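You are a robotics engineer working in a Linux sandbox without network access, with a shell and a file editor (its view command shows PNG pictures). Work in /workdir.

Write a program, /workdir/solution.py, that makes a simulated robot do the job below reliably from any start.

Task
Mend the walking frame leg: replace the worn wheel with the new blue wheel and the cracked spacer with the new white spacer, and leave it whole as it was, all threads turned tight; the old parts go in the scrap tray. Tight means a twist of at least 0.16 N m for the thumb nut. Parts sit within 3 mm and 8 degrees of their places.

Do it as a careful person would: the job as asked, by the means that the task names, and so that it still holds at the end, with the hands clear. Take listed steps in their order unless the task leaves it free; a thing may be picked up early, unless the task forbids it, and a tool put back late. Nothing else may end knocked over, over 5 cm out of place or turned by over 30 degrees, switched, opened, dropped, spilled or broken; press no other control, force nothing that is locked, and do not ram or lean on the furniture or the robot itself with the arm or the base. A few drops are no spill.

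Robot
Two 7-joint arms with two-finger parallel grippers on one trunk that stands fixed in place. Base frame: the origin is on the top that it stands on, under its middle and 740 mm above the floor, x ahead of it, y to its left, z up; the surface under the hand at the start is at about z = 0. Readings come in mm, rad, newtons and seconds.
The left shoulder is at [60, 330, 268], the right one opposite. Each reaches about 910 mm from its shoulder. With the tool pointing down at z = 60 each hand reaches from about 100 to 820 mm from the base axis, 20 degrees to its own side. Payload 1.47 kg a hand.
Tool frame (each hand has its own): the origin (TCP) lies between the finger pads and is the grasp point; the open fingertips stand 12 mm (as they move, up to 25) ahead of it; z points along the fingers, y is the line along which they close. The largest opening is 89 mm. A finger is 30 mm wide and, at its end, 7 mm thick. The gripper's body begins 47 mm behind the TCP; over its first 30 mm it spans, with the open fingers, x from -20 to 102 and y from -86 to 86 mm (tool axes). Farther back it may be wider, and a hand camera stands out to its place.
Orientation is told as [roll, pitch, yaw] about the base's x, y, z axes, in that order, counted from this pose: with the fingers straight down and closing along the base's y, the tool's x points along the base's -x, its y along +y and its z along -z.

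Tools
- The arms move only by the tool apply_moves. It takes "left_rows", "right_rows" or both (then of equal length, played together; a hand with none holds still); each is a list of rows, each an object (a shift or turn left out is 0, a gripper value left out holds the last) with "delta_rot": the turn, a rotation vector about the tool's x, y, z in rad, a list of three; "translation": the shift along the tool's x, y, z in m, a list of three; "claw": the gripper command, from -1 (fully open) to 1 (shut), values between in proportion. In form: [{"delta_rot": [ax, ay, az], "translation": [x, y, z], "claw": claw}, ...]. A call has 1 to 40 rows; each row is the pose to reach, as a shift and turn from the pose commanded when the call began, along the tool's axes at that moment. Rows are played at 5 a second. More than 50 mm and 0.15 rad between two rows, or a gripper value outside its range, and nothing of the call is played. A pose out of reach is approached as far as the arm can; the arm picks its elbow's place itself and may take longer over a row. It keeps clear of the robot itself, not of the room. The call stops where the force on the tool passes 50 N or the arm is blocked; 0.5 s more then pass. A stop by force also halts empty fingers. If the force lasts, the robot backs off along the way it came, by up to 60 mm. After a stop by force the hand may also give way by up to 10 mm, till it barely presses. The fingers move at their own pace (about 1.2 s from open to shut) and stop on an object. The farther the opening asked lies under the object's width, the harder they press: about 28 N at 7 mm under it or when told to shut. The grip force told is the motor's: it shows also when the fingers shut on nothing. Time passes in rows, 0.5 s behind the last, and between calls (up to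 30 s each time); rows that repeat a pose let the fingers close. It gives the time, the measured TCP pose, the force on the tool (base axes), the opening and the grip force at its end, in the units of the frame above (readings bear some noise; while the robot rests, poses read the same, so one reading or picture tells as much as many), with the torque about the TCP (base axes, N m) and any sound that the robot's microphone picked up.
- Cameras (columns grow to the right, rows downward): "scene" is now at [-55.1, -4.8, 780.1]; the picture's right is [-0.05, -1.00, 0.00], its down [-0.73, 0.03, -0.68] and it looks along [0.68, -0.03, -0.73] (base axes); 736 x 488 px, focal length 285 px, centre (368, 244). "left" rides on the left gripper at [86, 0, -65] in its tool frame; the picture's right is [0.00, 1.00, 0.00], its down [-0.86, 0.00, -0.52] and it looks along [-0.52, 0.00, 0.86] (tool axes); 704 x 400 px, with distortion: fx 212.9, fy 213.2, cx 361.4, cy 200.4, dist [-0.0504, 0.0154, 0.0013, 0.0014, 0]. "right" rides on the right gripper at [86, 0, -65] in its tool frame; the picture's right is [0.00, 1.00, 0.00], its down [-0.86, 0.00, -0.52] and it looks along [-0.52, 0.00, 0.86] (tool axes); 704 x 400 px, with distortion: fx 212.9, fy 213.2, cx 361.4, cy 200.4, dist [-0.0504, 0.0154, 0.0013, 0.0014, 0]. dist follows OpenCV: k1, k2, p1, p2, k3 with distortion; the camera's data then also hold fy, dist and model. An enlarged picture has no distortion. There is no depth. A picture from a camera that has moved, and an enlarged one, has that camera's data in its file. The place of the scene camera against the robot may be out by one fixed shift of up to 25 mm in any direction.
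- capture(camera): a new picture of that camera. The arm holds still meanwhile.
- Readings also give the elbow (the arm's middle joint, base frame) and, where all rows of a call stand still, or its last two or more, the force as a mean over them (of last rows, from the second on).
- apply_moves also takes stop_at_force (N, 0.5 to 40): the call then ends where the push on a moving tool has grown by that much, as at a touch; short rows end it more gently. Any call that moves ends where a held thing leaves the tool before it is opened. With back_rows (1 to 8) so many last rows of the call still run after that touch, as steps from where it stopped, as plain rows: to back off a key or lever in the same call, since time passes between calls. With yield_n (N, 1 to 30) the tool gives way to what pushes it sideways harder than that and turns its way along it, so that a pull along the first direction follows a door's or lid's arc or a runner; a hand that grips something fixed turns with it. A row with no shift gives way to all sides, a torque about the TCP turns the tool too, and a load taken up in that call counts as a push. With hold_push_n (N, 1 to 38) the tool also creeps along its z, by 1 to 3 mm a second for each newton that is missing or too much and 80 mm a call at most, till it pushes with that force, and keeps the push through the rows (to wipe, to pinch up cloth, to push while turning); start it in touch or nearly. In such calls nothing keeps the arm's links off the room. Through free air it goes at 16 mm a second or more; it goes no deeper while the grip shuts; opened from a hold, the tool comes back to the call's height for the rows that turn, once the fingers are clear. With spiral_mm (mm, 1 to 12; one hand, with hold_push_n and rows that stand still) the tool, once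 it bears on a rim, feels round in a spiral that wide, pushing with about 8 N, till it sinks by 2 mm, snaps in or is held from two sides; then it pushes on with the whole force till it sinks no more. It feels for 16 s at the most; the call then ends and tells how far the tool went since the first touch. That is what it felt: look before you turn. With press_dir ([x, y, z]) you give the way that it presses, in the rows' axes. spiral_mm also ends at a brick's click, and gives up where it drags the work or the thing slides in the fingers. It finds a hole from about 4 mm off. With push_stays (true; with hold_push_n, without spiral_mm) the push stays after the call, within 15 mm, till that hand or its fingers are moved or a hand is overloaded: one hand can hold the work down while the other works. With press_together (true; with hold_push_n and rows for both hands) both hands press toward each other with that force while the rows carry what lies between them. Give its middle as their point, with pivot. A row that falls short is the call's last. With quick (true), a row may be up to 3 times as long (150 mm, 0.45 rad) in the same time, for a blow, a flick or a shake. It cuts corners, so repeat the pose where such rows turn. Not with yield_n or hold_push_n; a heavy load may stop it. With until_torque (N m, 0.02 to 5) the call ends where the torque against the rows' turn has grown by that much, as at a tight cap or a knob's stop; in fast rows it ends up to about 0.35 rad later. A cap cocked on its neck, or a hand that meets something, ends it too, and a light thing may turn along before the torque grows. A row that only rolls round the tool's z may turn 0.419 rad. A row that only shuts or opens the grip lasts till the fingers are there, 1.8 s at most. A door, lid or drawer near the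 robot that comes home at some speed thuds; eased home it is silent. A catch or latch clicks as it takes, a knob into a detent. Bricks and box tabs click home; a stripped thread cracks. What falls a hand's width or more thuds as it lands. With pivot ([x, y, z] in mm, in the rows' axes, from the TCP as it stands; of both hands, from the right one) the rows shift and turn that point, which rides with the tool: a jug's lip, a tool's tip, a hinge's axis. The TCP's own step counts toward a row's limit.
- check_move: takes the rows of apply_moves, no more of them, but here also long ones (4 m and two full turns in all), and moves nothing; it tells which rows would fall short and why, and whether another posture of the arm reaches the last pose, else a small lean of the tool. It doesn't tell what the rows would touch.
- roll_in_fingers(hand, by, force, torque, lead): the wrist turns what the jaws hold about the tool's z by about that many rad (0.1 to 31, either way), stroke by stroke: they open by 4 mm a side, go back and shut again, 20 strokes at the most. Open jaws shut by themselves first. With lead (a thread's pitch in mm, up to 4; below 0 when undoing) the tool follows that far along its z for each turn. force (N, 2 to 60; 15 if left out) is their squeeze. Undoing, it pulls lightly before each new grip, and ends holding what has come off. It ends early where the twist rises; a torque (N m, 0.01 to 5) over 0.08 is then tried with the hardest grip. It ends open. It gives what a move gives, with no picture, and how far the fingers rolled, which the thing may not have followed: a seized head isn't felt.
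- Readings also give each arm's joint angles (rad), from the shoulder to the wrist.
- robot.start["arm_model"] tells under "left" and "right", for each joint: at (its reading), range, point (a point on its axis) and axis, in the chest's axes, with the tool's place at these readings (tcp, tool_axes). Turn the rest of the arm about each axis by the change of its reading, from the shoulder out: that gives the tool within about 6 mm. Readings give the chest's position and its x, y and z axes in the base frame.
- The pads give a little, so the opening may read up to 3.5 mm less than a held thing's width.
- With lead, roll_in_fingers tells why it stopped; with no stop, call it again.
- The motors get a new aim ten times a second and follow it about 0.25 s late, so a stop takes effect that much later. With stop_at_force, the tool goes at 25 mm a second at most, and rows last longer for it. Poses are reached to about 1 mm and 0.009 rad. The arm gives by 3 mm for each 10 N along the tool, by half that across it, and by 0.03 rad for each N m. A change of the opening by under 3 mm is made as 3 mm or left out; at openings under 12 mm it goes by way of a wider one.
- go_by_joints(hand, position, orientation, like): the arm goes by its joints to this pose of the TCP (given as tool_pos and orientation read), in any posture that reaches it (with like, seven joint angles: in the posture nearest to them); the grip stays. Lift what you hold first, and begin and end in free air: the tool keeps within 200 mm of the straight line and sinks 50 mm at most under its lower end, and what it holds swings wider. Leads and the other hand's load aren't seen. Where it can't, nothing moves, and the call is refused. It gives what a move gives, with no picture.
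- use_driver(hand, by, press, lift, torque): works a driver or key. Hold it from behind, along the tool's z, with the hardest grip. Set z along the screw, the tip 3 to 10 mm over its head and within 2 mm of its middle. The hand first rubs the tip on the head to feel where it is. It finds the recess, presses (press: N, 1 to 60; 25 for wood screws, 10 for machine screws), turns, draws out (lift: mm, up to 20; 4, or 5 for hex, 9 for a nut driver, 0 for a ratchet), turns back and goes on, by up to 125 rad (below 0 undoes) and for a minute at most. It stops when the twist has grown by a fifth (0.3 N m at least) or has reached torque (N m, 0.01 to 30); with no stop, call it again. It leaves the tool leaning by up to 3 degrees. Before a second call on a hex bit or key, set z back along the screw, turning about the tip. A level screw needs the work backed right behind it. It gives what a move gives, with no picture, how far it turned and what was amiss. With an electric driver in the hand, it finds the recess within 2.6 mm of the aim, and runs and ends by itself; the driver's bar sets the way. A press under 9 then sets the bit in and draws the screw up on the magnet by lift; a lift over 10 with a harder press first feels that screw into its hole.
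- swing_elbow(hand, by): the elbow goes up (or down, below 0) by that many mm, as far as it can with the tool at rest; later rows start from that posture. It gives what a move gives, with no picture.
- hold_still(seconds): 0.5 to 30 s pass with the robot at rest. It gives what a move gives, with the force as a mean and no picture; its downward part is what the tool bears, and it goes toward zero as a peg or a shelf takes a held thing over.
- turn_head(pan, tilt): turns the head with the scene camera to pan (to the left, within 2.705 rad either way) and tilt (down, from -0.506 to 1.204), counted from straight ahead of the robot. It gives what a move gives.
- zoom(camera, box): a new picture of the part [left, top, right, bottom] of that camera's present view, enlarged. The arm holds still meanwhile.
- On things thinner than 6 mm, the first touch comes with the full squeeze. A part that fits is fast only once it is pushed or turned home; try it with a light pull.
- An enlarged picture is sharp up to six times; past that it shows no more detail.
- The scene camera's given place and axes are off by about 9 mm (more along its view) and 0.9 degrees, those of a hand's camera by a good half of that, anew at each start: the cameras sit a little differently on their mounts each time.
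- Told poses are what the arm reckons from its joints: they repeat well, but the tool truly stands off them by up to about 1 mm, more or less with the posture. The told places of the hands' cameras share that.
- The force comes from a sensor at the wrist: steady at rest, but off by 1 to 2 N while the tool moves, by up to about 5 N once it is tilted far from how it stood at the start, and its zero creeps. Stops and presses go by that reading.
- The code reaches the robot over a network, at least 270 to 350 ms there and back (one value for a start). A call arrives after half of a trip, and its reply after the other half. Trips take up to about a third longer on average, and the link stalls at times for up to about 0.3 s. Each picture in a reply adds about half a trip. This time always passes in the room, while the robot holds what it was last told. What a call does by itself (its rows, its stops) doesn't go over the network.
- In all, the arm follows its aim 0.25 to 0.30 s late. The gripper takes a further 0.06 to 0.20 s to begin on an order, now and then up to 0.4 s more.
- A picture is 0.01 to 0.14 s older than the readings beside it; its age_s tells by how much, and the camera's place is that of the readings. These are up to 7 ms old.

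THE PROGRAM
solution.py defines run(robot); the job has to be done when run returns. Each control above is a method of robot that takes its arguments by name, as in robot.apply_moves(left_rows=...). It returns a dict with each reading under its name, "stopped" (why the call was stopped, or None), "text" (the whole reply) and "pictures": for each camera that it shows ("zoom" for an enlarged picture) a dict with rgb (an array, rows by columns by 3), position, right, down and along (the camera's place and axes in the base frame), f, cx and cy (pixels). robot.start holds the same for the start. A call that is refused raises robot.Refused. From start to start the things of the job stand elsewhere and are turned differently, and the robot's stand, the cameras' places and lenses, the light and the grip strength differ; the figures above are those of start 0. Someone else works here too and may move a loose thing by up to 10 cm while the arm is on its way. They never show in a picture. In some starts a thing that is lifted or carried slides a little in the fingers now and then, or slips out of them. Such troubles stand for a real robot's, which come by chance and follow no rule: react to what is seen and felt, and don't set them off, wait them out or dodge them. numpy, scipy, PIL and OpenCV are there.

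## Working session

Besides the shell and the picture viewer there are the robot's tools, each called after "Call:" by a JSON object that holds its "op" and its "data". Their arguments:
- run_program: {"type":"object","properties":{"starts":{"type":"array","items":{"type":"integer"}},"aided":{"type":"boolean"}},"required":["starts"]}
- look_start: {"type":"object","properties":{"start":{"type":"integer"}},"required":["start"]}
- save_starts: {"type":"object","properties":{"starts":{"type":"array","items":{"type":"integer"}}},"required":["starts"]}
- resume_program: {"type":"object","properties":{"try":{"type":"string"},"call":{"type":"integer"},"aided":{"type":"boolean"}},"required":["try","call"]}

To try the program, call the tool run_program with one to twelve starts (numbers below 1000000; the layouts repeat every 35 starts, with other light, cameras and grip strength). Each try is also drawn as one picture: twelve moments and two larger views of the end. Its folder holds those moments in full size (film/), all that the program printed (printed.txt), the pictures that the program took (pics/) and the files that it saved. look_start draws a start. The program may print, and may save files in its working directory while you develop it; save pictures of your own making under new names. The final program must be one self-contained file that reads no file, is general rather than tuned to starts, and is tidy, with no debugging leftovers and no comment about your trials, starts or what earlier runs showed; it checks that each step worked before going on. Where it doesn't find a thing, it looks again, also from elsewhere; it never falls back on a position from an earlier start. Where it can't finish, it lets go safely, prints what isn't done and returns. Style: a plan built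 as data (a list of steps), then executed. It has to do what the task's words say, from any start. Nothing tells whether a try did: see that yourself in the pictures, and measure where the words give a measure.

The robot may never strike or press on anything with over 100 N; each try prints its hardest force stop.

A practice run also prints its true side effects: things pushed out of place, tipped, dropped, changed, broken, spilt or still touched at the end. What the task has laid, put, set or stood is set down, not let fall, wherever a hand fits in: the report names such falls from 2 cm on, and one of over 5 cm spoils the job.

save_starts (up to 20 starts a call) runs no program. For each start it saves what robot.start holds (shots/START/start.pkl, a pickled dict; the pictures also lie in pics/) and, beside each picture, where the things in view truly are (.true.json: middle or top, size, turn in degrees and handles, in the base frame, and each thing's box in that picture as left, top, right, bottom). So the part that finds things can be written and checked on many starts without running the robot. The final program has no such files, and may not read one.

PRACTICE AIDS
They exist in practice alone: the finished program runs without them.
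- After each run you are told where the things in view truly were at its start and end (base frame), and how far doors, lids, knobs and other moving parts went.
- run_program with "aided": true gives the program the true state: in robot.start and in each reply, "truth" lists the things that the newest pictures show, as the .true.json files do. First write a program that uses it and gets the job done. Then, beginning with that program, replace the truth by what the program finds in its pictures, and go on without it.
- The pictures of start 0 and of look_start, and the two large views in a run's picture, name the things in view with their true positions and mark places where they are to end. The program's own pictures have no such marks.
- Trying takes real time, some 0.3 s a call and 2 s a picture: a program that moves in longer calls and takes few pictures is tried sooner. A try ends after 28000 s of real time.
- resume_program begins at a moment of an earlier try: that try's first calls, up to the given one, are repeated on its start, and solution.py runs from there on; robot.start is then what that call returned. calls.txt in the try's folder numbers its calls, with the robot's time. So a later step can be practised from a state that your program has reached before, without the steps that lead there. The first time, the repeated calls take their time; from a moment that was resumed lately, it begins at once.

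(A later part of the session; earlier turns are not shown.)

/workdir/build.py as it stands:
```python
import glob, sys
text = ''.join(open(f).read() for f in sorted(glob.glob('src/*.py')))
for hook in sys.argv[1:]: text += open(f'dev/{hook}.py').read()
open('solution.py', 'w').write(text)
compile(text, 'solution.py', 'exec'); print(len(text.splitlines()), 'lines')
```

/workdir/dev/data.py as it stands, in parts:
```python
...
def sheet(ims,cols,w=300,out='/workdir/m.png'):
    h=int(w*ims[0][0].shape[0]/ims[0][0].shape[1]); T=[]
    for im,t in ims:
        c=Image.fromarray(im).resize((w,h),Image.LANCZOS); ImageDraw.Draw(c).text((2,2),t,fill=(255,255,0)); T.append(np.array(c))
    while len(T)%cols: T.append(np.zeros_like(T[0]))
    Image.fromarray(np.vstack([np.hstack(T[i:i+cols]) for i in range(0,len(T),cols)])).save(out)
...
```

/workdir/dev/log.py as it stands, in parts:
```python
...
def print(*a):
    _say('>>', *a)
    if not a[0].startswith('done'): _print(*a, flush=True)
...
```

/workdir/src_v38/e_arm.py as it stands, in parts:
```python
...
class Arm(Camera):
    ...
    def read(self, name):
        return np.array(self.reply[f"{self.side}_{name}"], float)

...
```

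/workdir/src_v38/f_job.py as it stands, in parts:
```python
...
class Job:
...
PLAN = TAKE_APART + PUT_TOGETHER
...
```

View /workdir/m.png

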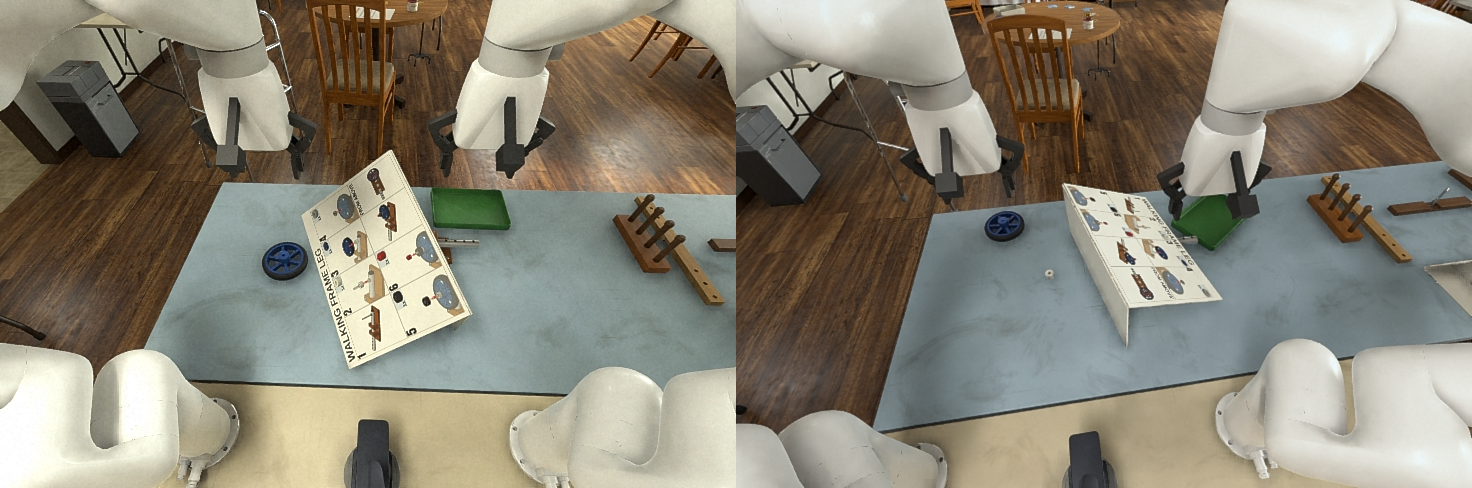

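View /workdir/runs/034_start6/film.png

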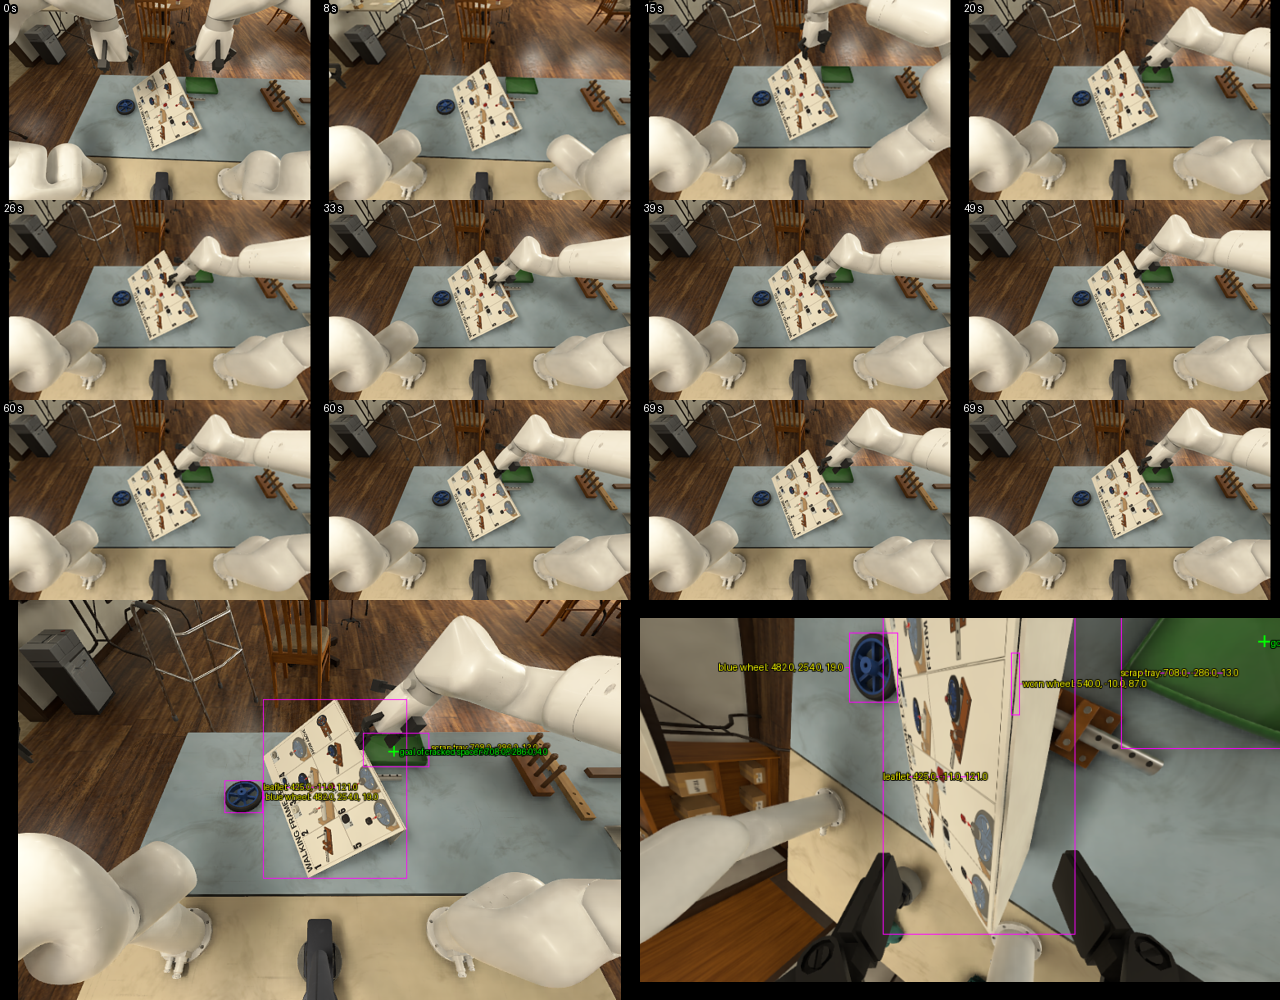

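Call:
{"op": "run_program", "data": {"starts": [112,113,114,115,116,117,118,119,120,121,122,123]}}

```text
start 112: the program ran to its end; ended at 861 s after 228 calls; force stops 0; side effects: none; picture: runs/038_start112/film.png
truly, at the start (base frame, mm): white spacer middle [829.0, 96.0, 8.0], turned 41.0 degrees; blue wheel middle [630.0, 178.0, 19.0], turned -111.0 degrees; steel collar middle [590.0, -60.0, 111.0], turned 90.0 degrees; thumb nut middle [590.0, -60.0, 124.0], turned 90.0 degrees; end cap middle [590.0, -60.0, 144.0], turned 90.0 degrees; worn wheel middle [590.0, -60.0, 87.0], turned 90.0 degrees; cracked spacer middle [590.0, -60.0, 60.0], turned 90.0 degrees; scrap tray top [723.0, -351.0, 4.0], turned 67.0 degrees; leaflet middle [386.0, -49.0, 133.0], turned 98.0 degrees
truly, at the end (base frame, mm): white spacer middle [590.0, -60.0, 60.0], turned -26.0 degrees; blue wheel middle [590.0, -60.0, 87.0], turned -18.0 degrees; steel collar middle [590.0, -61.0, 111.0], turned 127.0 degrees; thumb nut middle [590.0, -60.0, 124.0], turned -79.0 degrees; end cap middle [590.0, -60.0, 144.0], turned 138.0 degrees; worn wheel middle [711.0, -382.0, 23.0], turned 82.0 degrees; cracked spacer middle [719.0, -282.0, 12.0], turned 99.0 degrees; scrap tray top [723.0, -351.0, 4.0], turned 67.0 degrees
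done: look over the bench
done: find the blue wheel
done: find the white spacer
done: see that the scrap tray is free
done: pull off the end cap
done: unscrew the thumb nut
done: lift off the steel collar
done: lift off the worn wheel
done: lift off the cracked spacer
done: gather what has strayed
done: gather the scrap
done: fit the white spacer
done: fit the blue wheel
done: refit the steel collar
done: screw the thumb nut on tight
done: press the end cap on
done: leave the worn wheel in the scrap tray
done: leave the cracked spacer in the scrap tray
done: leave the scrap tray in its place
done: take the hands clear

start 113: the program ran to its end; ended at 953 s after 264 calls; force stops 0; side effects: none; picture: runs/038_start113/film.png
truly, at the start (base frame, mm): white spacer middle [583.0, 99.0, 8.0], turned 71.0 degrees; blue wheel middle [639.0, 225.0, 19.0], turned 93.0 degrees; steel collar middle [590.0, -10.0, 111.0], turned 90.0 degrees; thumb nut middle [590.0, -10.0, 124.0], turned 90.0 degrees; end cap middle [590.0, -10.0, 144.0], turned 90.0 degrees; worn wheel middle [590.0, -10.0, 87.0], turned 90.0 degrees; cracked spacer middle [590.0, -10.0, 60.0], turned 90.0 degrees; scrap tray top [675.0, -337.0, 4.0], turned 63.0 degrees; leaflet middle [355.0, -66.0, 133.0], turned 96.0 degrees
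truly, at the end (base frame, mm): white spacer middle [590.0, -10.0, 60.0], turned -144.0 degrees; blue wheel middle [590.0, -10.0, 87.0], turned 94.0 degrees; steel collar middle [590.0, -10.0, 111.0], turned 114.0 degrees; thumb nut middle [590.0, -10.0, 124.0], turned -77.0 degrees; end cap middle [590.0, -10.0, 144.0], turned 90.0 degrees; worn wheel middle [694.0, -313.0, 23.0], turned 94.0 degrees; cracked spacer middle [649.0, -395.0, 12.0], turned -140.0 degrees; scrap tray top [675.0, -337.0, 4.0], turned 63.0 degrees
done: look over the bench
done: find the blue wheel
done: find the white spacer
done: see that the scrap tray is free
done: pull off the end cap
done: unscrew the thumb nut
done: lift off the steel collar
done: lift off the worn wheel
done: lift off the cracked spacer
done: gather what has strayed
done: gather the scrap
  the white spacer slipped out of the fingers
done: fit the white spacer
done: fit the blue wheel
done: refit the steel collar
done: screw the thumb nut on tight
done: press the end cap on
done: leave the worn wheel in the scrap tray
done: leave the cracked spacer in the scrap tray
done: leave the scrap tray in its place
done: take the hands clear

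start 114: the program ran to its end; ended at 925 s after 259 calls; force stops 0; side effects: none; picture: runs/038_start114/film.png
truly, at the start (base frame, mm): white spacer middle [801.0, 188.0, 8.0], turned -138.0 degrees; blue wheel middle [625.0, 322.0, 19.0], turned 22.0 degrees; steel collar middle [590.0, 90.0, 111.0], turned 90.0 degrees; thumb nut middle [590.0, 90.0, 124.0], turned 90.0 degrees; end cap middle [590.0, 90.0, 144.0], turned 90.0 degrees; worn wheel middle [590.0, 90.0, 87.0], turned 90.0 degrees; scrap tray top [759.0, -141.0, 4.0], turned 94.0 degrees
truly, at the end (base frame, mm): white spacer middle [590.0, 90.0, 60.0], turned 175.0 degrees; blue wheel middle [590.0, 90.0, 87.0], turned 21.0 degrees; steel collar middle [590.0, 90.0, 111.0], turned 54.0 degrees; thumb nut middle [590.0, 90.0, 124.0], turned -170.0 degrees; end cap middle [590.0, 90.0, 144.0], turned 21.0 degrees; worn wheel middle [739.0, -69.0, 23.0], turned 11.0 degrees; cracked spacer middle [700.0, -177.0, 12.0], turned 21.0 degrees; scrap tray top [739.0, -116.0, 4.0], turned 86.0 degrees
done: look over the bench
done: find the blue wheel
done: find the white spacer
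done: see that the scrap tray is free
done: pull off the end cap
done: unscrew the thumb nut
done: lift off the steel collar
done: lift off the worn wheel
done: lift off the cracked spacer
done: gather what has strayed
done: gather the scrap
done: fit the white spacer
done: fit the blue wheel
done: refit the steel collar
done: screw the thumb nut on tight
done: press the end cap on
done: leave the worn wheel in the scrap tray
done: leave the cracked spacer in the scrap tray
done: leave the scrap tray in its place
done: take the hands clear

start 115: the program ran to its end; ended at 814 s after 209 calls; force stops 0; side effects: none; picture: runs/038_start115/film.png
truly, at the start (base frame, mm): white spacer middle [816.0, -38.0, 8.0], turned -176.0 degrees; blue wheel middle [579.0, 164.0, 19.0], turned -79.0 degrees; steel collar middle [590.0, -10.0, 111.0], turned 90.0 degrees; thumb nut middle [590.0, -10.0, 124.0], turned 90.0 degrees; end cap middle [590.0, -10.0, 144.0], turned 90.0 degrees; worn wheel middle [590.0, -10.0, 87.0], turned 90.0 degrees; cracked spacer middle [590.0, -10.0, 60.0], turned 90.0 degrees; scrap tray top [692.0, -365.0, 4.0], turned 69.0 degrees; leaflet middle [325.0, -6.0, 133.0], turned 90.0 degrees
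truly, at the end (base frame, mm): white spacer middle [590.0, -10.0, 60.0], turned -119.0 degrees; blue wheel middle [590.0, -10.0, 87.0], turned -34.0 degrees; steel collar middle [590.0, -10.0, 111.0], turned 131.0 degrees; thumb nut middle [590.0, -10.0, 124.0], turned -8.0 degrees; end cap middle [590.0, -10.0, 144.0], turned 88.0 degrees; worn wheel middle [707.0, -335.0, 23.0], turned 81.0 degrees; cracked spacer middle [673.0, -422.0, 12.0], turned -144.0 degrees; scrap tray top [692.0, -365.0, 4.0], turned 69.0 degrees
done: look over the bench
done: find the blue wheel
done: find the white spacer
done: see that the scrap tray is free
done: pull off the end cap
done: unscrew the thumb nut
done: lift off the steel collar
done: lift off the worn wheel
done: lift off the cracked spacer
done: gather what has strayed
done: gather the scrap
done: fit the white spacer
done: fit the blue wheel
done: refit the steel collar
done: screw the thumb nut on tight
done: press the end cap on
done: leave the worn wheel in the scrap tray
done: leave the cracked spacer in the scrap tray
done: leave the scrap tray in its place
done: take the hands clear

start 116: the program ran to its end; ended at 3294 s after 1683 calls; force stops 0; side effects: walker cap on the floor; picture: runs/038_start116/film.png
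truly, at the start (base frame, mm): white spacer middle [742.0, 214.0, 8.0], turned 35.0 degrees; blue wheel middle [498.0, 145.0, 19.0], turned -122.0 degrees; thumb nut middle [540.0, -10.0, 124.0], turned 90.0 degrees; end cap middle [540.0, -10.0, 144.0], turned 90.0 degrees; worn wheel middle [540.0, -10.0, 87.0], turned 90.0 degrees; scrap tray top [691.0, -234.0, 4.0], turned 95.0 degrees; leaflet middle [279.0, -49.0, 133.0], turned 89.0 degrees
truly, at the end (base frame, mm): white spacer middle [540.0, -10.0, 60.0], turned -2.0 degrees; blue wheel middle [540.0, -10.0, 87.0], turned -70.0 degrees; steel collar middle [540.0, -11.0, 111.0], turned 86.0 degrees; thumb nut middle [540.0, -10.0, 124.0], turned 101.0 degrees; end cap middle [519.0, -183.0, -731.0], turned 169.0 degrees; worn wheel middle [690.0, -204.0, 23.0], turned 99.0 degrees; cracked spacer middle [697.0, -298.0, 12.0], turned -102.0 degrees; scrap tray top [691.0, -234.0, 4.0], turned 95.0 degrees
done: look over the bench
done: find the blue wheel
done: find the white spacer
done: see that the scrap tray is free
  the end cap slipped out of the fingers
  the end cap slipped out of the fingers
  the end cap is nowhere to be seen for now
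done: pull off the end cap
done: unscrew the thumb nut
done: lift off the steel collar
done: lift off the worn wheel
done: lift off the cracked spacer
  the end cap is nowhere to be seen for now
done: gather what has strayed
done: gather the scrap
done: fit the white spacer
done: fit the blue wheel
done: refit the steel collar
done: screw the thumb nut on tight
  the end cap is nowhere to be seen
done: take the blue wheel off again
  the end cap is nowhere to be seen for now
done: gather what has strayed
done: gather the scrap
done: fit the white spacer
done: fit the blue wheel
done: refit the steel collar
done: screw the thumb nut on tight
  the end cap is nowhere to be seen
done: take the blue wheel off again
  the end cap is nowhere to be seen for now
done: gather what has strayed
done: gather the scrap
done: fit the white spacer
done: fit the blue wheel
done: refit the steel collar
done: screw the thumb nut on tight
  the end cap is nowhere to be seen
  the end cap is nowhere to be seen
  the end cap is nowhere to be seen
  the end cap is nowhere to be seen
  the end cap is nowhere to be seen
  the end cap is nowhere to be seen
  the end cap is nowhere to be seen
  the end cap is nowhere to be seen
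not done: press the end cap on; leave the worn wheel in the scrap tray; leave the cracked spacer in the scrap tray; leave the scrap tray in its place; take the hands clear

start 117: the program ran to its end; ended at 921 s after 255 calls; force stops 0; side effects: none; picture: runs/038_start117/film.png
truly, at the start (base frame, mm): white spacer middle [741.0, 66.0, 8.0], turned 115.0 degrees; blue wheel middle [549.0, 238.0, 19.0], turned -132.0 degrees; thumb nut middle [540.0, 90.0, 124.0], turned 90.0 degrees; end cap middle [540.0, 90.0, 144.0], turned 90.0 degrees; worn wheel middle [540.0, 90.0, 87.0], turned 90.0 degrees; scrap tray top [676.0, -257.0, 4.0], turned 65.0 degrees; leaflet middle [294.0, 31.0, 133.0], turned 95.0 degrees
truly, at the end (base frame, mm): white spacer middle [540.0, 90.0, 60.0], turned 172.0 degrees; blue wheel middle [540.0, 90.0, 87.0], turned -137.0 degrees; steel collar middle [540.0, 90.0, 111.0], turned 76.0 degrees; thumb nut middle [540.0, 90.0, 124.0], turned 92.0 degrees; end cap middle [540.0, 90.0, 144.0], turned 89.0 degrees; worn wheel middle [664.0, -292.0, 23.0], turned 83.0 degrees; cracked spacer middle [706.0, -203.0, 12.0], turned -117.0 degrees; scrap tray top [676.0, -257.0, 4.0], turned 65.0 degrees; yarn peg middle [510.0, -660.0, 69.0], turned 90.0 degrees
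done: look over the bench
done: find the blue wheel
done: find the white spacer
done: see that the scrap tray is free
done: pull off the end cap
done: unscrew the thumb nut
done: lift off the steel collar
done: lift off the worn wheel
done: lift off the cracked spacer
done: gather what has strayed
done: gather the scrap
done: fit the white spacer
done: fit the blue wheel
  the fingers missed the steel collar
  the steel collar is not as it was
done: refit the steel collar
done: screw the thumb nut on tight
done: press the end cap on
done: leave the worn wheel in the scrap tray
done: leave the cracked spacer in the scrap tray
done: leave the scrap tray in its place
done: take the hands clear

start 118: the program ran to its end; ended at 895 s after 232 calls; force stops 0; side effects: none; picture: runs/038_start118/film.png
truly, at the start (base frame, mm): white spacer middle [665.0, 302.0, 8.0], turned -55.0 degrees; blue wheel middle [774.0, 304.0, 19.0], turned -99.0 degrees; thumb nut middle [640.0, 190.0, 124.0], turned 90.0 degrees; end cap middle [640.0, 190.0, 144.0], turned 90.0 degrees; worn wheel middle [640.0, 190.0, 87.0], turned 90.0 degrees; scrap tray top [765.0, -146.0, 4.0], turned 68.0 degrees; leaflet middle [412.0, 141.0, 133.0], turned 85.0 degrees
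truly, at the end (base frame, mm): white spacer middle [640.0, 190.0, 60.0], turned -54.0 degrees; blue wheel middle [640.0, 190.0, 87.0], turned -145.0 degrees; steel collar middle [640.0, 189.0, 111.0], turned 89.0 degrees; thumb nut middle [640.0, 190.0, 124.0], turned -85.0 degrees; end cap middle [640.0, 190.0, 144.0], turned 88.0 degrees; worn wheel middle [756.0, -178.0, 23.0], turned 95.0 degrees; cracked spacer middle [758.0, -76.0, 12.0], turned -107.0 degrees; scrap tray top [765.0, -146.0, 4.0], turned 68.0 degrees
done: look over the bench
done: find the blue wheel
done: find the white spacer
done: see that the scrap tray is free
done: pull off the end cap
done: unscrew the thumb nut
done: lift off the steel collar
done: lift off the worn wheel
done: lift off the cracked spacer
done: gather what has strayed
done: gather the scrap
done: fit the white spacer
done: fit the blue wheel
done: refit the steel collar
done: screw the thumb nut on tight
done: press the end cap on
done: leave the worn wheel in the scrap tray
done: leave the cracked spacer in the scrap tray
done: leave the scrap tray in its place
done: take the hands clear

start 119: the program ran to its end; ended at 802 s after 200 calls; force stops 0; side effects: none; picture: runs/038_start119/film.png
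truly, at the start (base frame, mm): white spacer middle [663.0, 110.0, 8.0], turned -111.0 degrees; blue wheel middle [531.0, 147.0, 19.0], turned -159.0 degrees; steel collar middle [540.0, -60.0, 111.0], turned 90.0 degrees; thumb nut middle [540.0, -60.0, 124.0], turned 90.0 degrees; end cap middle [540.0, -60.0, 144.0], turned 90.0 degrees; worn wheel middle [540.0, -60.0, 87.0], turned 90.0 degrees; cracked spacer middle [540.0, -60.0, 60.0], turned 90.0 degrees; scrap tray top [621.0, -413.0, 4.0], turned 76.0 degrees; leaflet middle [281.0, -139.0, 133.0], turned 90.0 degrees
truly, at the end (base frame, mm): white spacer middle [540.0, -60.0, 60.0], turned -84.0 degrees; blue wheel middle [540.0, -60.0, 87.0], turned -163.0 degrees; steel collar middle [540.0, -60.0, 111.0], turned 133.0 degrees; thumb nut middle [540.0, -60.0, 124.0], turned -84.0 degrees; end cap middle [540.0, -60.0, 144.0], turned 92.0 degrees; worn wheel middle [631.0, -382.0, 23.0], turned 91.0 degrees; cracked spacer middle [606.0, -473.0, 12.0], turned -103.0 degrees; scrap tray top [621.0, -413.0, 4.0], turned 76.0 degrees
done: look over the bench
done: find the blue wheel
done: find the white spacer
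done: see that the scrap tray is free
done: pull off the end cap
done: unscrew the thumb nut
done: lift off the steel collar
done: lift off the worn wheel
done: lift off the cracked spacer
done: gather what has strayed
done: gather the scrap
done: fit the white spacer
done: fit the blue wheel
done: refit the steel collar
done: screw the thumb nut on tight
done: press the end cap on
done: leave the worn wheel in the scrap tray
done: leave the cracked spacer in the scrap tray
done: leave the scrap tray in its place
done: take the hands clear

start 120: the program ran to its end; ended at 200 s after 104 calls; force stops 0; side effects: none; picture: runs/038_start120/film.png
truly, at the start (base frame, mm): white spacer middle [500.0, 57.0, 8.0], turned -21.0 degrees; blue wheel middle [711.0, 192.0, 19.0], turned 85.0 degrees; scrap tray top [643.0, -472.0, 4.0], turned 126.0 degrees; leaflet middle [496.0, -191.0, 101.0], turned -166.0 degrees
truly, at the end (base frame, mm): white spacer middle [500.0, 57.0, 8.0], turned -21.0 degrees; blue wheel middle [711.0, 192.0, 19.0], turned 85.0 degrees; scrap tray top [643.0, -472.0, 4.0], turned 126.0 degrees
  the leg is not in sight
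  the leg is not in sight
  the leg is not in sight
  the leg is not in sight
  the leg is not in sight
  the leg is not in sight
  the leg is not in sight
  the leg is not in sight
not done: look over the bench; find the blue wheel; find the white spacer; see that the scrap tray is free; pull off the end cap; unscrew the thumb nut; lift off the steel collar; lift off the worn wheel; lift off the cracked spacer; gather what has strayed; gather the scrap; fit the white spacer; fit the blue wheel; refit the steel collar; screw the thumb nut on tight; press the end cap on; leave the worn wheel in the scrap tray; leave the cracked spacer in the scrap tray; leave the scrap tray in its place; take the hands clear

start 121: the program ran to its end; ended at 872 s after 229 calls; force stops 0; side effects: none; picture: runs/038_start121/film.png
truly, at the start (base frame, mm): white spacer middle [687.0, 71.0, 8.0], turned 137.0 degrees; blue wheel middle [634.0, 217.0, 19.0], turned 146.0 degrees; steel collar middle [590.0, -60.0, 111.0], turned 90.0 degrees; thumb nut middle [590.0, -60.0, 124.0], turned 90.0 degrees; end cap middle [590.0, -60.0, 144.0], turned 90.0 degrees; worn wheel middle [590.0, -60.0, 87.0], turned 90.0 degrees; cracked spacer middle [590.0, -60.0, 60.0], turned 90.0 degrees; scrap tray top [690.0, -399.0, 4.0], turned 64.0 degrees; leaflet middle [381.0, -89.0, 133.0], turned 96.0 degrees
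truly, at the end (base frame, mm): white spacer middle [590.0, -60.0, 60.0], turned 166.0 degrees; blue wheel middle [590.0, -60.0, 87.0], turned -124.0 degrees; steel collar middle [590.0, -60.0, 111.0], turned 67.0 degrees; thumb nut middle [590.0, -60.0, 124.0], turned -80.0 degrees; end cap middle [590.0, -60.0, 144.0], turned 138.0 degrees; worn wheel middle [676.0, -431.0, 23.0], turned 99.0 degrees; cracked spacer middle [717.0, -346.0, 12.0], turned 67.0 degrees; scrap tray top [690.0, -399.0, 4.0], turned 64.0 degrees
done: look over the bench
done: find the blue wheel
done: find the white spacer
done: see that the scrap tray is free
done: pull off the end cap
done: unscrew the thumb nut
done: lift off the steel collar
done: lift off the worn wheel
done: lift off the cracked spacer
done: gather what has strayed
done: gather the scrap
done: fit the white spacer
done: fit the blue wheel
  the fingers missed the steel collar
  the steel collar is not as it was
done: refit the steel collar
done: screw the thumb nut on tight
done: press the end cap on
done: leave the worn wheel in the scrap tray
done: leave the cracked spacer in the scrap tray
done: leave the scrap tray in its place
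done: take the hands clear

start 122: the program ran to its end; ended at 790 s after 200 calls; force stops 0; side effects: none; picture: runs/038_start122/film.png
truly, at the start (base frame, mm): white spacer middle [631.0, -4.0, 8.0], turned -56.0 degrees; blue wheel middle [545.0, 146.0, 19.0], turned 42.0 degrees; steel collar middle [540.0, -60.0, 111.0], turned 90.0 degrees; thumb nut middle [540.0, -60.0, 124.0], turned 90.0 degrees; end cap middle [540.0, -60.0, 144.0], turned 90.0 degrees; worn wheel middle [540.0, -60.0, 87.0], turned 90.0 degrees; cracked spacer middle [540.0, -60.0, 60.0], turned 90.0 degrees; scrap tray top [657.0, -413.0, 4.0], turned 59.0 degrees; leaflet middle [316.0, -7.0, 133.0], turned 92.0 degrees
truly, at the end (base frame, mm): white spacer middle [540.0, -60.0, 60.0], turned -38.0 degrees; blue wheel middle [540.0, -60.0, 87.0], turned 39.0 degrees; steel collar middle [540.0, -60.0, 111.0], turned 96.0 degrees; thumb nut middle [540.0, -60.0, 124.0], turned -88.0 degrees; end cap middle [540.0, -60.0, 144.0], turned 85.0 degrees; worn wheel middle [675.0, -389.0, 23.0], turned 90.0 degrees; cracked spacer middle [626.0, -468.0, 12.0], turned -2.0 degrees; scrap tray top [657.0, -413.0, 4.0], turned 59.0 degrees
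done: look over the bench
done: find the blue wheel
done: find the white spacer
done: see that the scrap tray is free
done: pull off the end cap
done: unscrew the thumb nut
done: lift off the steel collar
done: lift off the worn wheel
done: lift off the cracked spacer
done: gather what has strayed
done: gather the scrap
done: fit the white spacer
done: fit the blue wheel
done: refit the steel collar
done: screw the thumb nut on tight
done: press the end cap on
done: leave the worn wheel in the scrap tray
done: leave the cracked spacer in the scrap tray
done: leave the scrap tray in its place
done: take the hands clear

start 123: the program ran to its end; ended at 889 s after 229 calls; force stops 0; side effects: none; picture: runs/038_start123/film.png
truly, at the start (base frame, mm): white spacer middle [713.0, 85.0, 8.0], turned 82.0 degrees; blue wheel middle [597.0, 172.0, 19.0], turned 8.0 degrees; steel collar middle [540.0, -10.0, 111.0], turned 90.0 degrees; thumb nut middle [540.0, -10.0, 124.0], turned 90.0 degrees; end cap middle [540.0, -10.0, 144.0], turned 90.0 degrees; worn wheel middle [540.0, -10.0, 87.0], turned 90.0 degrees; cracked spacer middle [540.0, -10.0, 60.0], turned 90.0 degrees; scrap tray top [581.0, -397.0, 4.0], turned 104.0 degrees; leaflet middle [273.0, 14.0, 133.0], turned 90.0 degrees
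truly, at the end (base frame, mm): white spacer middle [540.0, -10.0, 60.0], turned 129.0 degrees; blue wheel middle [540.0, -10.0, 87.0], turned 67.0 degrees; steel collar middle [540.0, -10.0, 111.0], turned 136.0 degrees; thumb nut middle [540.0, -10.0, 124.0], turned -93.0 degrees; end cap middle [540.0, -10.0, 144.0], turned 90.0 degrees; worn wheel middle [592.0, -440.0, 23.0], turned 91.0 degrees; cracked spacer middle [605.0, -340.0, 12.0], turned 32.0 degrees; scrap tray top [581.0, -397.0, 4.0], turned 104.0 degrees
done: look over the bench
done: find the blue wheel
done: find the white spacer
done: see that the scrap tray is free
done: pull off the end cap
done: unscrew the thumb nut
done: lift off the steel collar
done: lift off the worn wheel
done: lift off the cracked spacer
done: gather what has strayed
done: gather the scrap
done: fit the white spacer
done: fit the blue wheel
  the fingers missed the steel collar
  the steel collar is not as it was
done: refit the steel collar
done: screw the thumb nut on tight
done: press the end cap on
done: leave the worn wheel in the scrap tray
done: leave the cracked spacer in the scrap tray
done: leave the scrap tray in its place
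done: take the hands clear
```

```bash
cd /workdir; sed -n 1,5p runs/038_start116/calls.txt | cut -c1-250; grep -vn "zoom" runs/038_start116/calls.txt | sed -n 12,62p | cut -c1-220
```

```text
1 1.2 s apply_moves
2 5.1 s go_by_joints
3 6.2 s apply_moves
4 10.1 s go_by_joints
5 11.6 s turn_head
17:17 35.1 s apply_moves
19:19 37.8 s apply_moves
21:21 43.9 s apply_moves
22:22 46.4 s apply_moves
28:28 51.2 s apply_moves
38:38 64.3 s apply_moves
39:39 67.8 s go_by_joints
40:40 70.8 s go_by_joints
41:41 73.0 s apply_moves
43:43 76.7 s apply_moves
45:45 79.2 s apply_moves
47:47 83.1 s apply_moves
49:49 86.9 s apply_moves
51:51 89.5 s apply_moves
53:53 93.4 s apply_moves
54:54 95.1 s apply_moves
55:55 97.7 s apply_moves
56:56 99.4 s apply_moves
57:57 100.8 s apply_moves
58:58 102.1 s apply_moves
59:59 104.2 s apply_moves
60:60 105.5 s apply_moves
61:61 107.0 s apply_moves
62:62 109.7 s apply_moves
63:63 113.7 s apply_moves
64:64 115.8 s apply_moves
65:65 117.8 s apply_moves
66:66 121.6 s apply_moves
69:69 127.7 s apply_moves
71:71 134.3 s apply_moves
73:73 138.2 s apply_moves
74:74 140.8 s apply_moves
75:75 142.5 s apply_moves
76:76 145.6 s apply_moves
77:77 149.1 s apply_moves
78:78 149.9 s apply_moves
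79:79 151.6 s apply_moves
80:80 153.8 s apply_moves
81:81 157.7 s apply_moves
99:99 173.3 s apply_moves
100:100 176.7 s apply_moves
115:115 190.3 s apply_moves
116:116 193.1 s apply_moves
132:132 207.2 s apply_moves
133:133 209.1 s apply_moves
149:149 222.1 s apply_moves
150:150 225.1 s go_by_joints
171:171 241.1 s go_by_joints
172:172 243.8 s apply_moves
173:173 246.4 s apply_moves
174:174 248.7 s apply_moves
```

View /workdir/runs/038_start116/film.png

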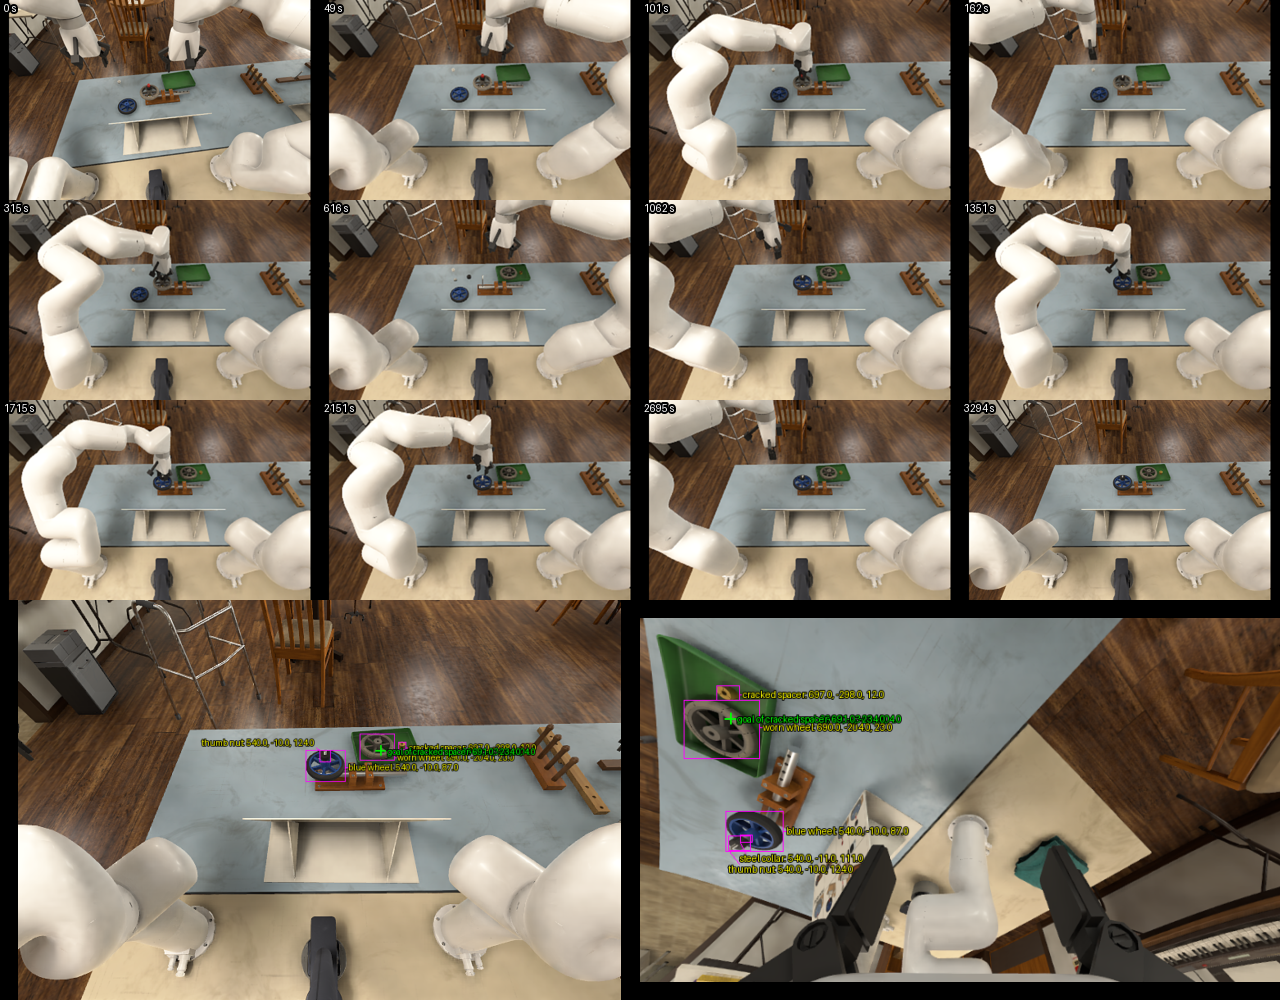

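```bash
cd /workdir && cat > dev/short.py <<'E'


# ======== dev hook: stop after the cap step
PLAN[5:] = []
_search = Job.search
def _short_search(self, part):
    STATE['s'] = STATE.get('s', 0) + (part.name == 'end cap')
    if STATE['s'] > 1: raise SystemExit
    _search(self, part)
Job.search = _short_search
E
python3 build.py log vlog short; for s in 117 121 123; do echo $s; awk '{print $1,$2,$4}' runs/038_start$s/calls.txt | tail -75 | head -42 | awk '{printf "%s:%s ",$1,substr($3,1,2)}'; echo; done; ls runs/038_start121/pics | tail -44 | grep png | tr '\n' ' '
```

```text
2138 lines
117
181:zo 182:ap 183:zo 184:ap 185:ap 186:ap 187:ap 188:ap 189:ap 190:zo 191:zo 192:zo 193:ap 194:zo 195:ap 196:ap 197:ap 198:ap 199:ap 200:zo 201:ap 202:ap 203:ap 204:ap 205:ap 206:ap 207:zo 208:ap 209:zo 210:ap 211:ap 212:ap 213:ap 214:ap 215:zo 216:ap 217:ap 218:ap 219:ap 220:ap 221:ap 222:ap 
121
155:ap 156:zo 157:zo 158:zo 159:ap 160:zo 161:ap 162:ap 163:ap 164:ap 165:ap 166:zo 167:ap 168:ap 169:ap 170:ap 171:ap 172:ap 173:ap 174:zo 175:ap 176:go 177:go 178:ap 179:zo 180:ap 181:ap 182:ap 183:ap 184:ap 185:zo 186:ap 187:ap 188:ap 189:ap 190:ap 191:ap 192:zo 193:ap 194:ap 195:ap 196:ap 
123
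155:ap 156:ap 157:ap 158:zo 159:zo 160:zo 161:zo 162:zo 163:ap 164:zo 165:ap 166:ap 167:ap 168:ap 169:ap 170:zo 171:ap 172:ap 173:ap 174:ap 175:ap 176:ap 177:ap 178:zo 179:ap 180:zo 181:ap 182:ap 183:ap 184:ap 185:ap 186:ap 187:zo 188:ap 189:ap 190:ap 191:ap 192:ap 193:ap 194:zo 195:ap 196:ap 
150_zoom.png 152_zoom.png 154_zoom.png 156_zoom.png 158_zoom.png 160_zoom.png 167_zoom.png 176_zoom.png 178_zoom.png 185_zoom.png 186_zoom.png 187_zoom.png 189_zoom.png 196_zoom.png 204_zoom.png 210_zoom.png 216_zoom.png 224_zoom.png 237_zoom.png 240_zoom.png 246_zoom.png 262_zoom.png 
```

Call:
{"op": "run_program", "data": {"starts": [116], "aided": true}}

```text
start 116: the program ran to its end; ended at 94 s after 53 calls; force stops 0; side effects: none; picture: runs/039_start116/film.png
truly, at the start (base frame, mm): white spacer middle [742.0, 214.0, 8.0], turned 35.0 degrees; blue wheel middle [498.0, 145.0, 19.0], turned -122.0 degrees; thumb nut middle [540.0, -10.0, 124.0], turned 90.0 degrees; end cap middle [540.0, -10.0, 144.0], turned 90.0 degrees; worn wheel middle [540.0, -10.0, 87.0], turned 90.0 degrees; scrap tray top [691.0, -234.0, 4.0], turned 95.0 degrees; leaflet middle [279.0, -49.0, 133.0], turned 89.0 degrees
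truly, at the end (base frame, mm): white spacer middle [742.0, 214.0, 8.0], turned 35.0 degrees; blue wheel middle [498.0, 145.0, 19.0], turned -122.0 degrees; thumb nut middle [540.0, -10.0, 124.0], turned 90.0 degrees; end cap middle [616.0, 90.0, 9.0], turned 94.0 degrees; worn wheel middle [540.0, -10.0, 87.0], turned 90.0 degrees; scrap tray top [691.0, -234.0, 4.0], turned 95.0 degrees; scrap tray middle [691.0, -234.0, 13.0], turned 95.0 degrees; leaflet middle [279.0, -49.0, 133.0], turned 89.0 degrees
real s 110
```

```bash
cd /workdir && sed -n 52,84p runs/038_start116/calls.txt | awk '{printf "%s:%s:%s ",$1,$2,substr($4,1,2)}'; echo; tail -22 runs/039_start116/log.txt | cut -c1-190; python3 - <<'E'
exec(open('/workdir/dev/data.py').read())
F=sorted(glob.glob('/workdir/runs/038_start116/pics/*_zoom.png'),key=lambda f:int(os.path.basename(f).split('_')[0]))
calls=[l.split() for l in open('/workdir/runs/038_start116/calls.txt')]
Z=[c[0] for c in calls if c[3]=='zoom']
ims=[(np.array(Image.open(f).convert('RGB')),'call '+z) for f,z in zip(F,Z) if 50<int(z)<87]
sheet(ims[:12],4,380)
E
```

```text
52:90.0:zo 53:93.4:ap 54:95.1:ap 55:97.7:ap 56:99.4:ap 57:100.8:ap 58:102.1:ap 59:104.2:ap 60:105.5:ap 61:107.0:ap 62:109.7:ap 63:113.7:ap 64:115.8:ap 65:117.8:ap 66:121.6:ap 67:121.9:zo 68:122.6:zo 69:127.7:ap 70:128.1:zo 71:134.3:ap 72:134.8:zo 73:138.2:ap 74:140.8:ap 75:142.5:ap 76:145.6:ap 77:149.1:ap 78:149.9:ap 79:151.6:ap 80:153.8:ap 81:157.7:ap 82:158.2:zo 83:158.9:zo 84:159.5:zo 
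        find_part #37 white spacer [780. 229.   0.] 135 [(0.59, [742.4, 211.8, 8.0], 1), (0.59, [742.4, 211.8, 8.0], 1)] ('true', [742.0, 214.0, 8.0], 'tilt', 0)
    >> done: find the white spacer
    >> done: see that the scrap tray is free
        choose_transfer end cap right [540.07 -11.21 161.8    0.59   0.  ] -> [615.07  88.79  26.8    0.65   0.  ] bench cost 59
    #38 t64 r go<travel [540.6  -11.9  194.6    0.58   0.01] F [-0.1  0.   0.1] Mz 0.0 gap 40.5 q237 [0.39 0.13 0.04] el 9
    #39 t65 r feel_to<grip [539.8  -11.1  183.     0.58  -0.01] F [-0.1  0.   0.2] Mz 0.01 gap 40.5 q237 [0.39 0.13 0.04] el 11
    #40 t68 r feel_to<grip [539.8  -12.1  161.7    0.59   0.  ] F [-0.1 -0.2  0.2] Mz 0.0 gap 40.5 q237 [0.42 0.13 0.03] el 11
    #41 t69 r settle<grip [540.5  -10.8  161.8    0.58   0.  ] F [-0.1 -0.2  0. ] Mz -0.01 gap 40.5 q237 [0.42 0.13 0.05] el 10
    #42 t71 r open_to<grip [540.1  -10.1  161.8    0.58   0.  ] F [-1.3  1.6  0.4] Mz 0.0 gap 17.7 q237 [0.42 0.13 0.05] el 11
    #43 t72 r strain<pull_off [540.1  -10.1  161.8    0.58  -0.  ] F [ 0.6  2.4 -3.4] Mz 0.0 gap 17.7 q237 [0.42 0.13 0.05] el 11
    #44 t74 r strain<pull_off [540.8  -10.1  163.6    0.58   0.  ] F [-5.3 -1.3 -0.9] Mz -0.01 gap 17.7 q237 [0.42 0.13 0.05] el 11 heard: pop
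    #45 t75 r strain<pull_off [540.8  -10.2  168.5    0.58   0.  ] F [-4.9 -1.5 -0.2] Mz -0.01 gap 17.7 q237 [0.41 0.13 0.05] el 10
    #46 t77 r strain<pull_off [542.7  -11.1  171.8    0.58  -0.01] F [ 0.9 -0.1  2.4] Mz 0.0 gap 17.7 q237 [0.41 0.13 0.04] el 10
    #47 t79 r rise<take [541.   -11.   190.5    0.58  -0.  ] F [0.2 0.1 0.1] Mz -0.01 gap 17.7 q237 [0.39 0.13 0.04] el 11
    #48 t84 r go<travel [615.3   89.1   75.3    0.65   0.01] F [0.  0.1 0.4] Mz -0.02 gap 17.7 q237 [1.01 0.13 0.05] el 12
    #49 t87 r feel_down<set_down [615.9   89.    38.     0.65   0.  ] F [0.  0.1 0.4] Mz -0.01 gap 17.7 q237 [1.05 0.13 0.05] el 11
    #50 t90 r feel_down<set_down [616.3   89.4   27.     0.65   0.  ] F [ 0.2 -0.1  0.9] Mz 0.01 gap 17.7 q237 [1.07 0.13 0.05] el 11 stopped in row 8 (right hand): the force on the tool cha
    #51 t91 r open_to<let_go [616.2   89.3   26.9    0.65   0.  ] F [ 0.  -0.1  0.3] Mz 0.0 gap 39.6 q237 [1.07 0.13 0.05] el 11
    #52 t94 r rise<let_go [615.8   89.1   75.7    0.65   0.  ] F [0.3 0.  0.2] Mz -0.01 gap 39.6 q237 [1.   0.14 0.04] el 12
        find_part #53 end cap [616.  89.   0.] 20 [(0.67, [616.1, 88.1, 9.0], 1), (0.47, [618.5, 89.9, 9.0], -1)] ('true', [616.0, 90.0, 9.0], 'tilt', 0)
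    >> done: pull off the end cap
    >> real s 110
```

View /workdir/m.png

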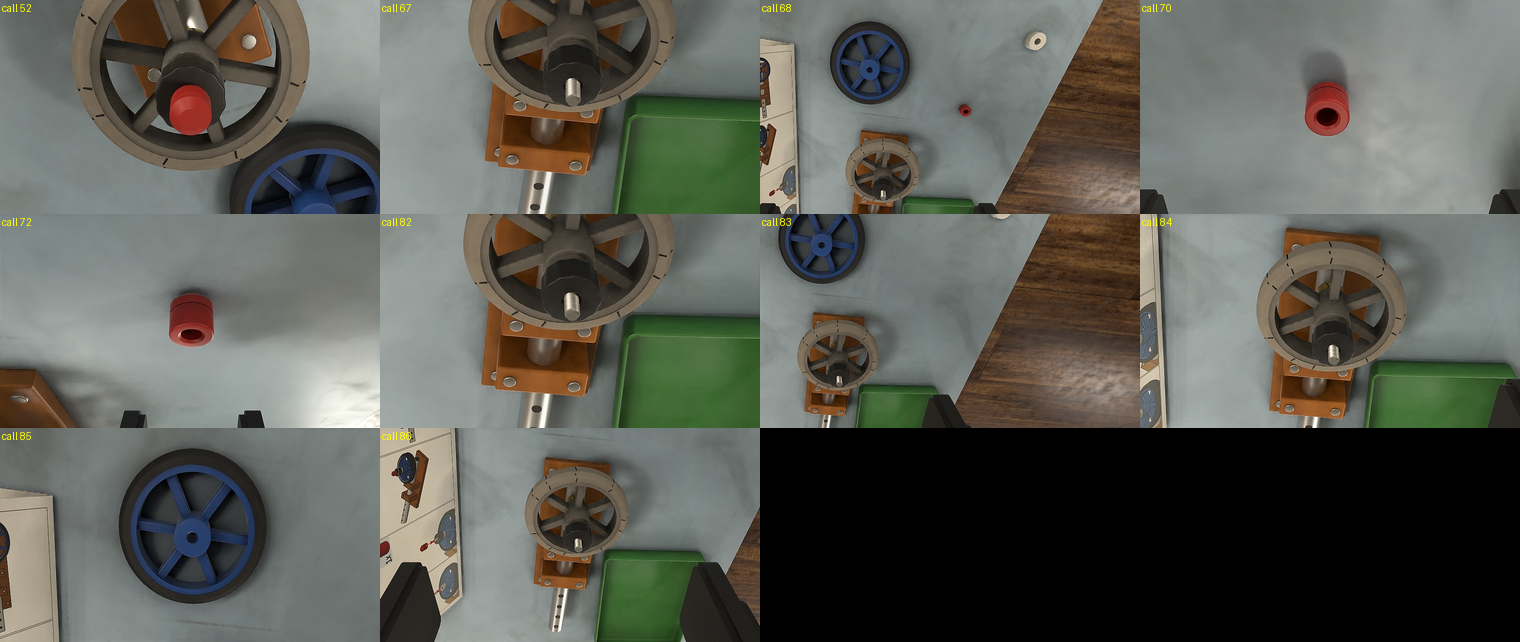

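```bash
cd /workdir && cat > solution.py <<'E'
def run(robot):
    keep = ("left_tool_pos", "left_orientation", "left_finger_gap", "left_ft_force", "left_grip", "heard", "stopped", "time")
    print([l[:150] for l in robot.start["text"].splitlines() if l.startswith(keep)])
    r = robot.zoom(camera="left", box=[200, 200, 520, 382])
    print([(t["centre"], t["tilt"]) for t in r.get("truth", []) if t["name"] == "end cap"])
E
```

```text
(no output)
```

Call:
{"op": "resume_program", "data": {"try": "038_start116", "call": 75, "aided": true}}

```text
start 116: the program ran to its end; ended at 143 s after 1 calls; force stops 0; side effects: walker cap is still touched; picture: runs/040_start116/film.png
truly, at the start (base frame, mm): white spacer middle [742.0, 214.0, 8.0], turned 35.0 degrees; blue wheel middle [498.0, 145.0, 19.0], turned -122.0 degrees; thumb nut middle [540.0, -10.0, 124.0], turned 90.0 degrees; end cap middle [540.0, -10.0, 144.0], turned 90.0 degrees; worn wheel middle [540.0, -10.0, 87.0], turned 90.0 degrees; scrap tray top [691.0, -234.0, 4.0], turned 95.0 degrees; leaflet middle [279.0, -49.0, 133.0], turned 89.0 degrees
truly, at the end (base frame, mm): white spacer middle [742.0, 214.0, 8.0], turned 35.0 degrees; blue wheel middle [498.0, 145.0, 19.0], turned -122.0 degrees; steel collar middle [540.0, -10.0, 111.0], turned 90.0 degrees; thumb nut middle [540.0, -10.0, 124.0], turned 90.0 degrees; end cap middle [670.0, 92.0, 9.0], turned 74.0 degrees; worn wheel middle [540.0, -10.0, 87.0], turned 90.0 degrees; cracked spacer middle [540.0, -10.0, 60.0], turned 90.0 degrees; scrap tray top [691.0, -234.0, 4.0], turned 95.0 degrees; scrap tray middle [691.0, -234.0, 13.0], turned 95.0 degrees; leaflet middle [279.0, -49.0, 133.0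], turned 89.0 degrees
['time: 142.5', 'left_tool_pos: [669.3, 101.8, 30.7]', 'left_orientation: [0.004, -0.522, -1.515]', 'left_ft_force: [-0.1, 0.4, 0.3]', 'left_finger_gap: 16.8', 'left_grip_force: 27.7']
[([670.0, 92.0, 9.0], 180)]
```

Call:
{"op": "resume_program", "data": {"try": "038_start116", "call": 76, "aided": true}}

```text
start 116: the program ran to its end; ended at 146 s after 1 calls; force stops 0; side effects: walker cap is still touched; picture: runs/041_start116/film.png
truly, at the start (base frame, mm): white spacer middle [742.0, 214.0, 8.0], turned 35.0 degrees; blue wheel middle [498.0, 145.0, 19.0], turned -122.0 degrees; thumb nut middle [540.0, -10.0, 124.0], turned 90.0 degrees; end cap middle [540.0, -10.0, 144.0], turned 90.0 degrees; worn wheel middle [540.0, -10.0, 87.0], turned 90.0 degrees; scrap tray top [691.0, -234.0, 4.0], turned 95.0 degrees; leaflet middle [279.0, -49.0, 133.0], turned 89.0 degrees
truly, at the end (base frame, mm): white spacer middle [742.0, 214.0, 8.0], turned 35.0 degrees; blue wheel middle [498.0, 145.0, 19.0], turned -122.0 degrees; steel collar middle [540.0, -10.0, 111.0], turned 90.0 degrees; thumb nut middle [540.0, -10.0, 124.0], turned 90.0 degrees; end cap middle [670.0, 92.0, 57.0], turned 74.0 degrees; worn wheel middle [540.0, -10.0, 87.0], turned 90.0 degrees; cracked spacer middle [540.0, -10.0, 60.0], turned 90.0 degrees; scrap tray top [691.0, -234.0, 4.0], turned 95.0 degrees; scrap tray middle [691.0, -234.0, 13.0], turned 95.0 degrees; leaflet middle [279.0, -49.0, 133.0], turned 89.0 degrees
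['time: 145.6', 'left_tool_pos: [669.5, 102.0, 78.7]', 'left_orientation: [-0.007, -0.522, -1.511]', 'left_ft_force: [-0.1, 0.3, -0.5]', 'left_finger_gap: 16.8', 'left_grip_force: 27.5']
[([670.0, 92.0, 57.0], 179)]
```

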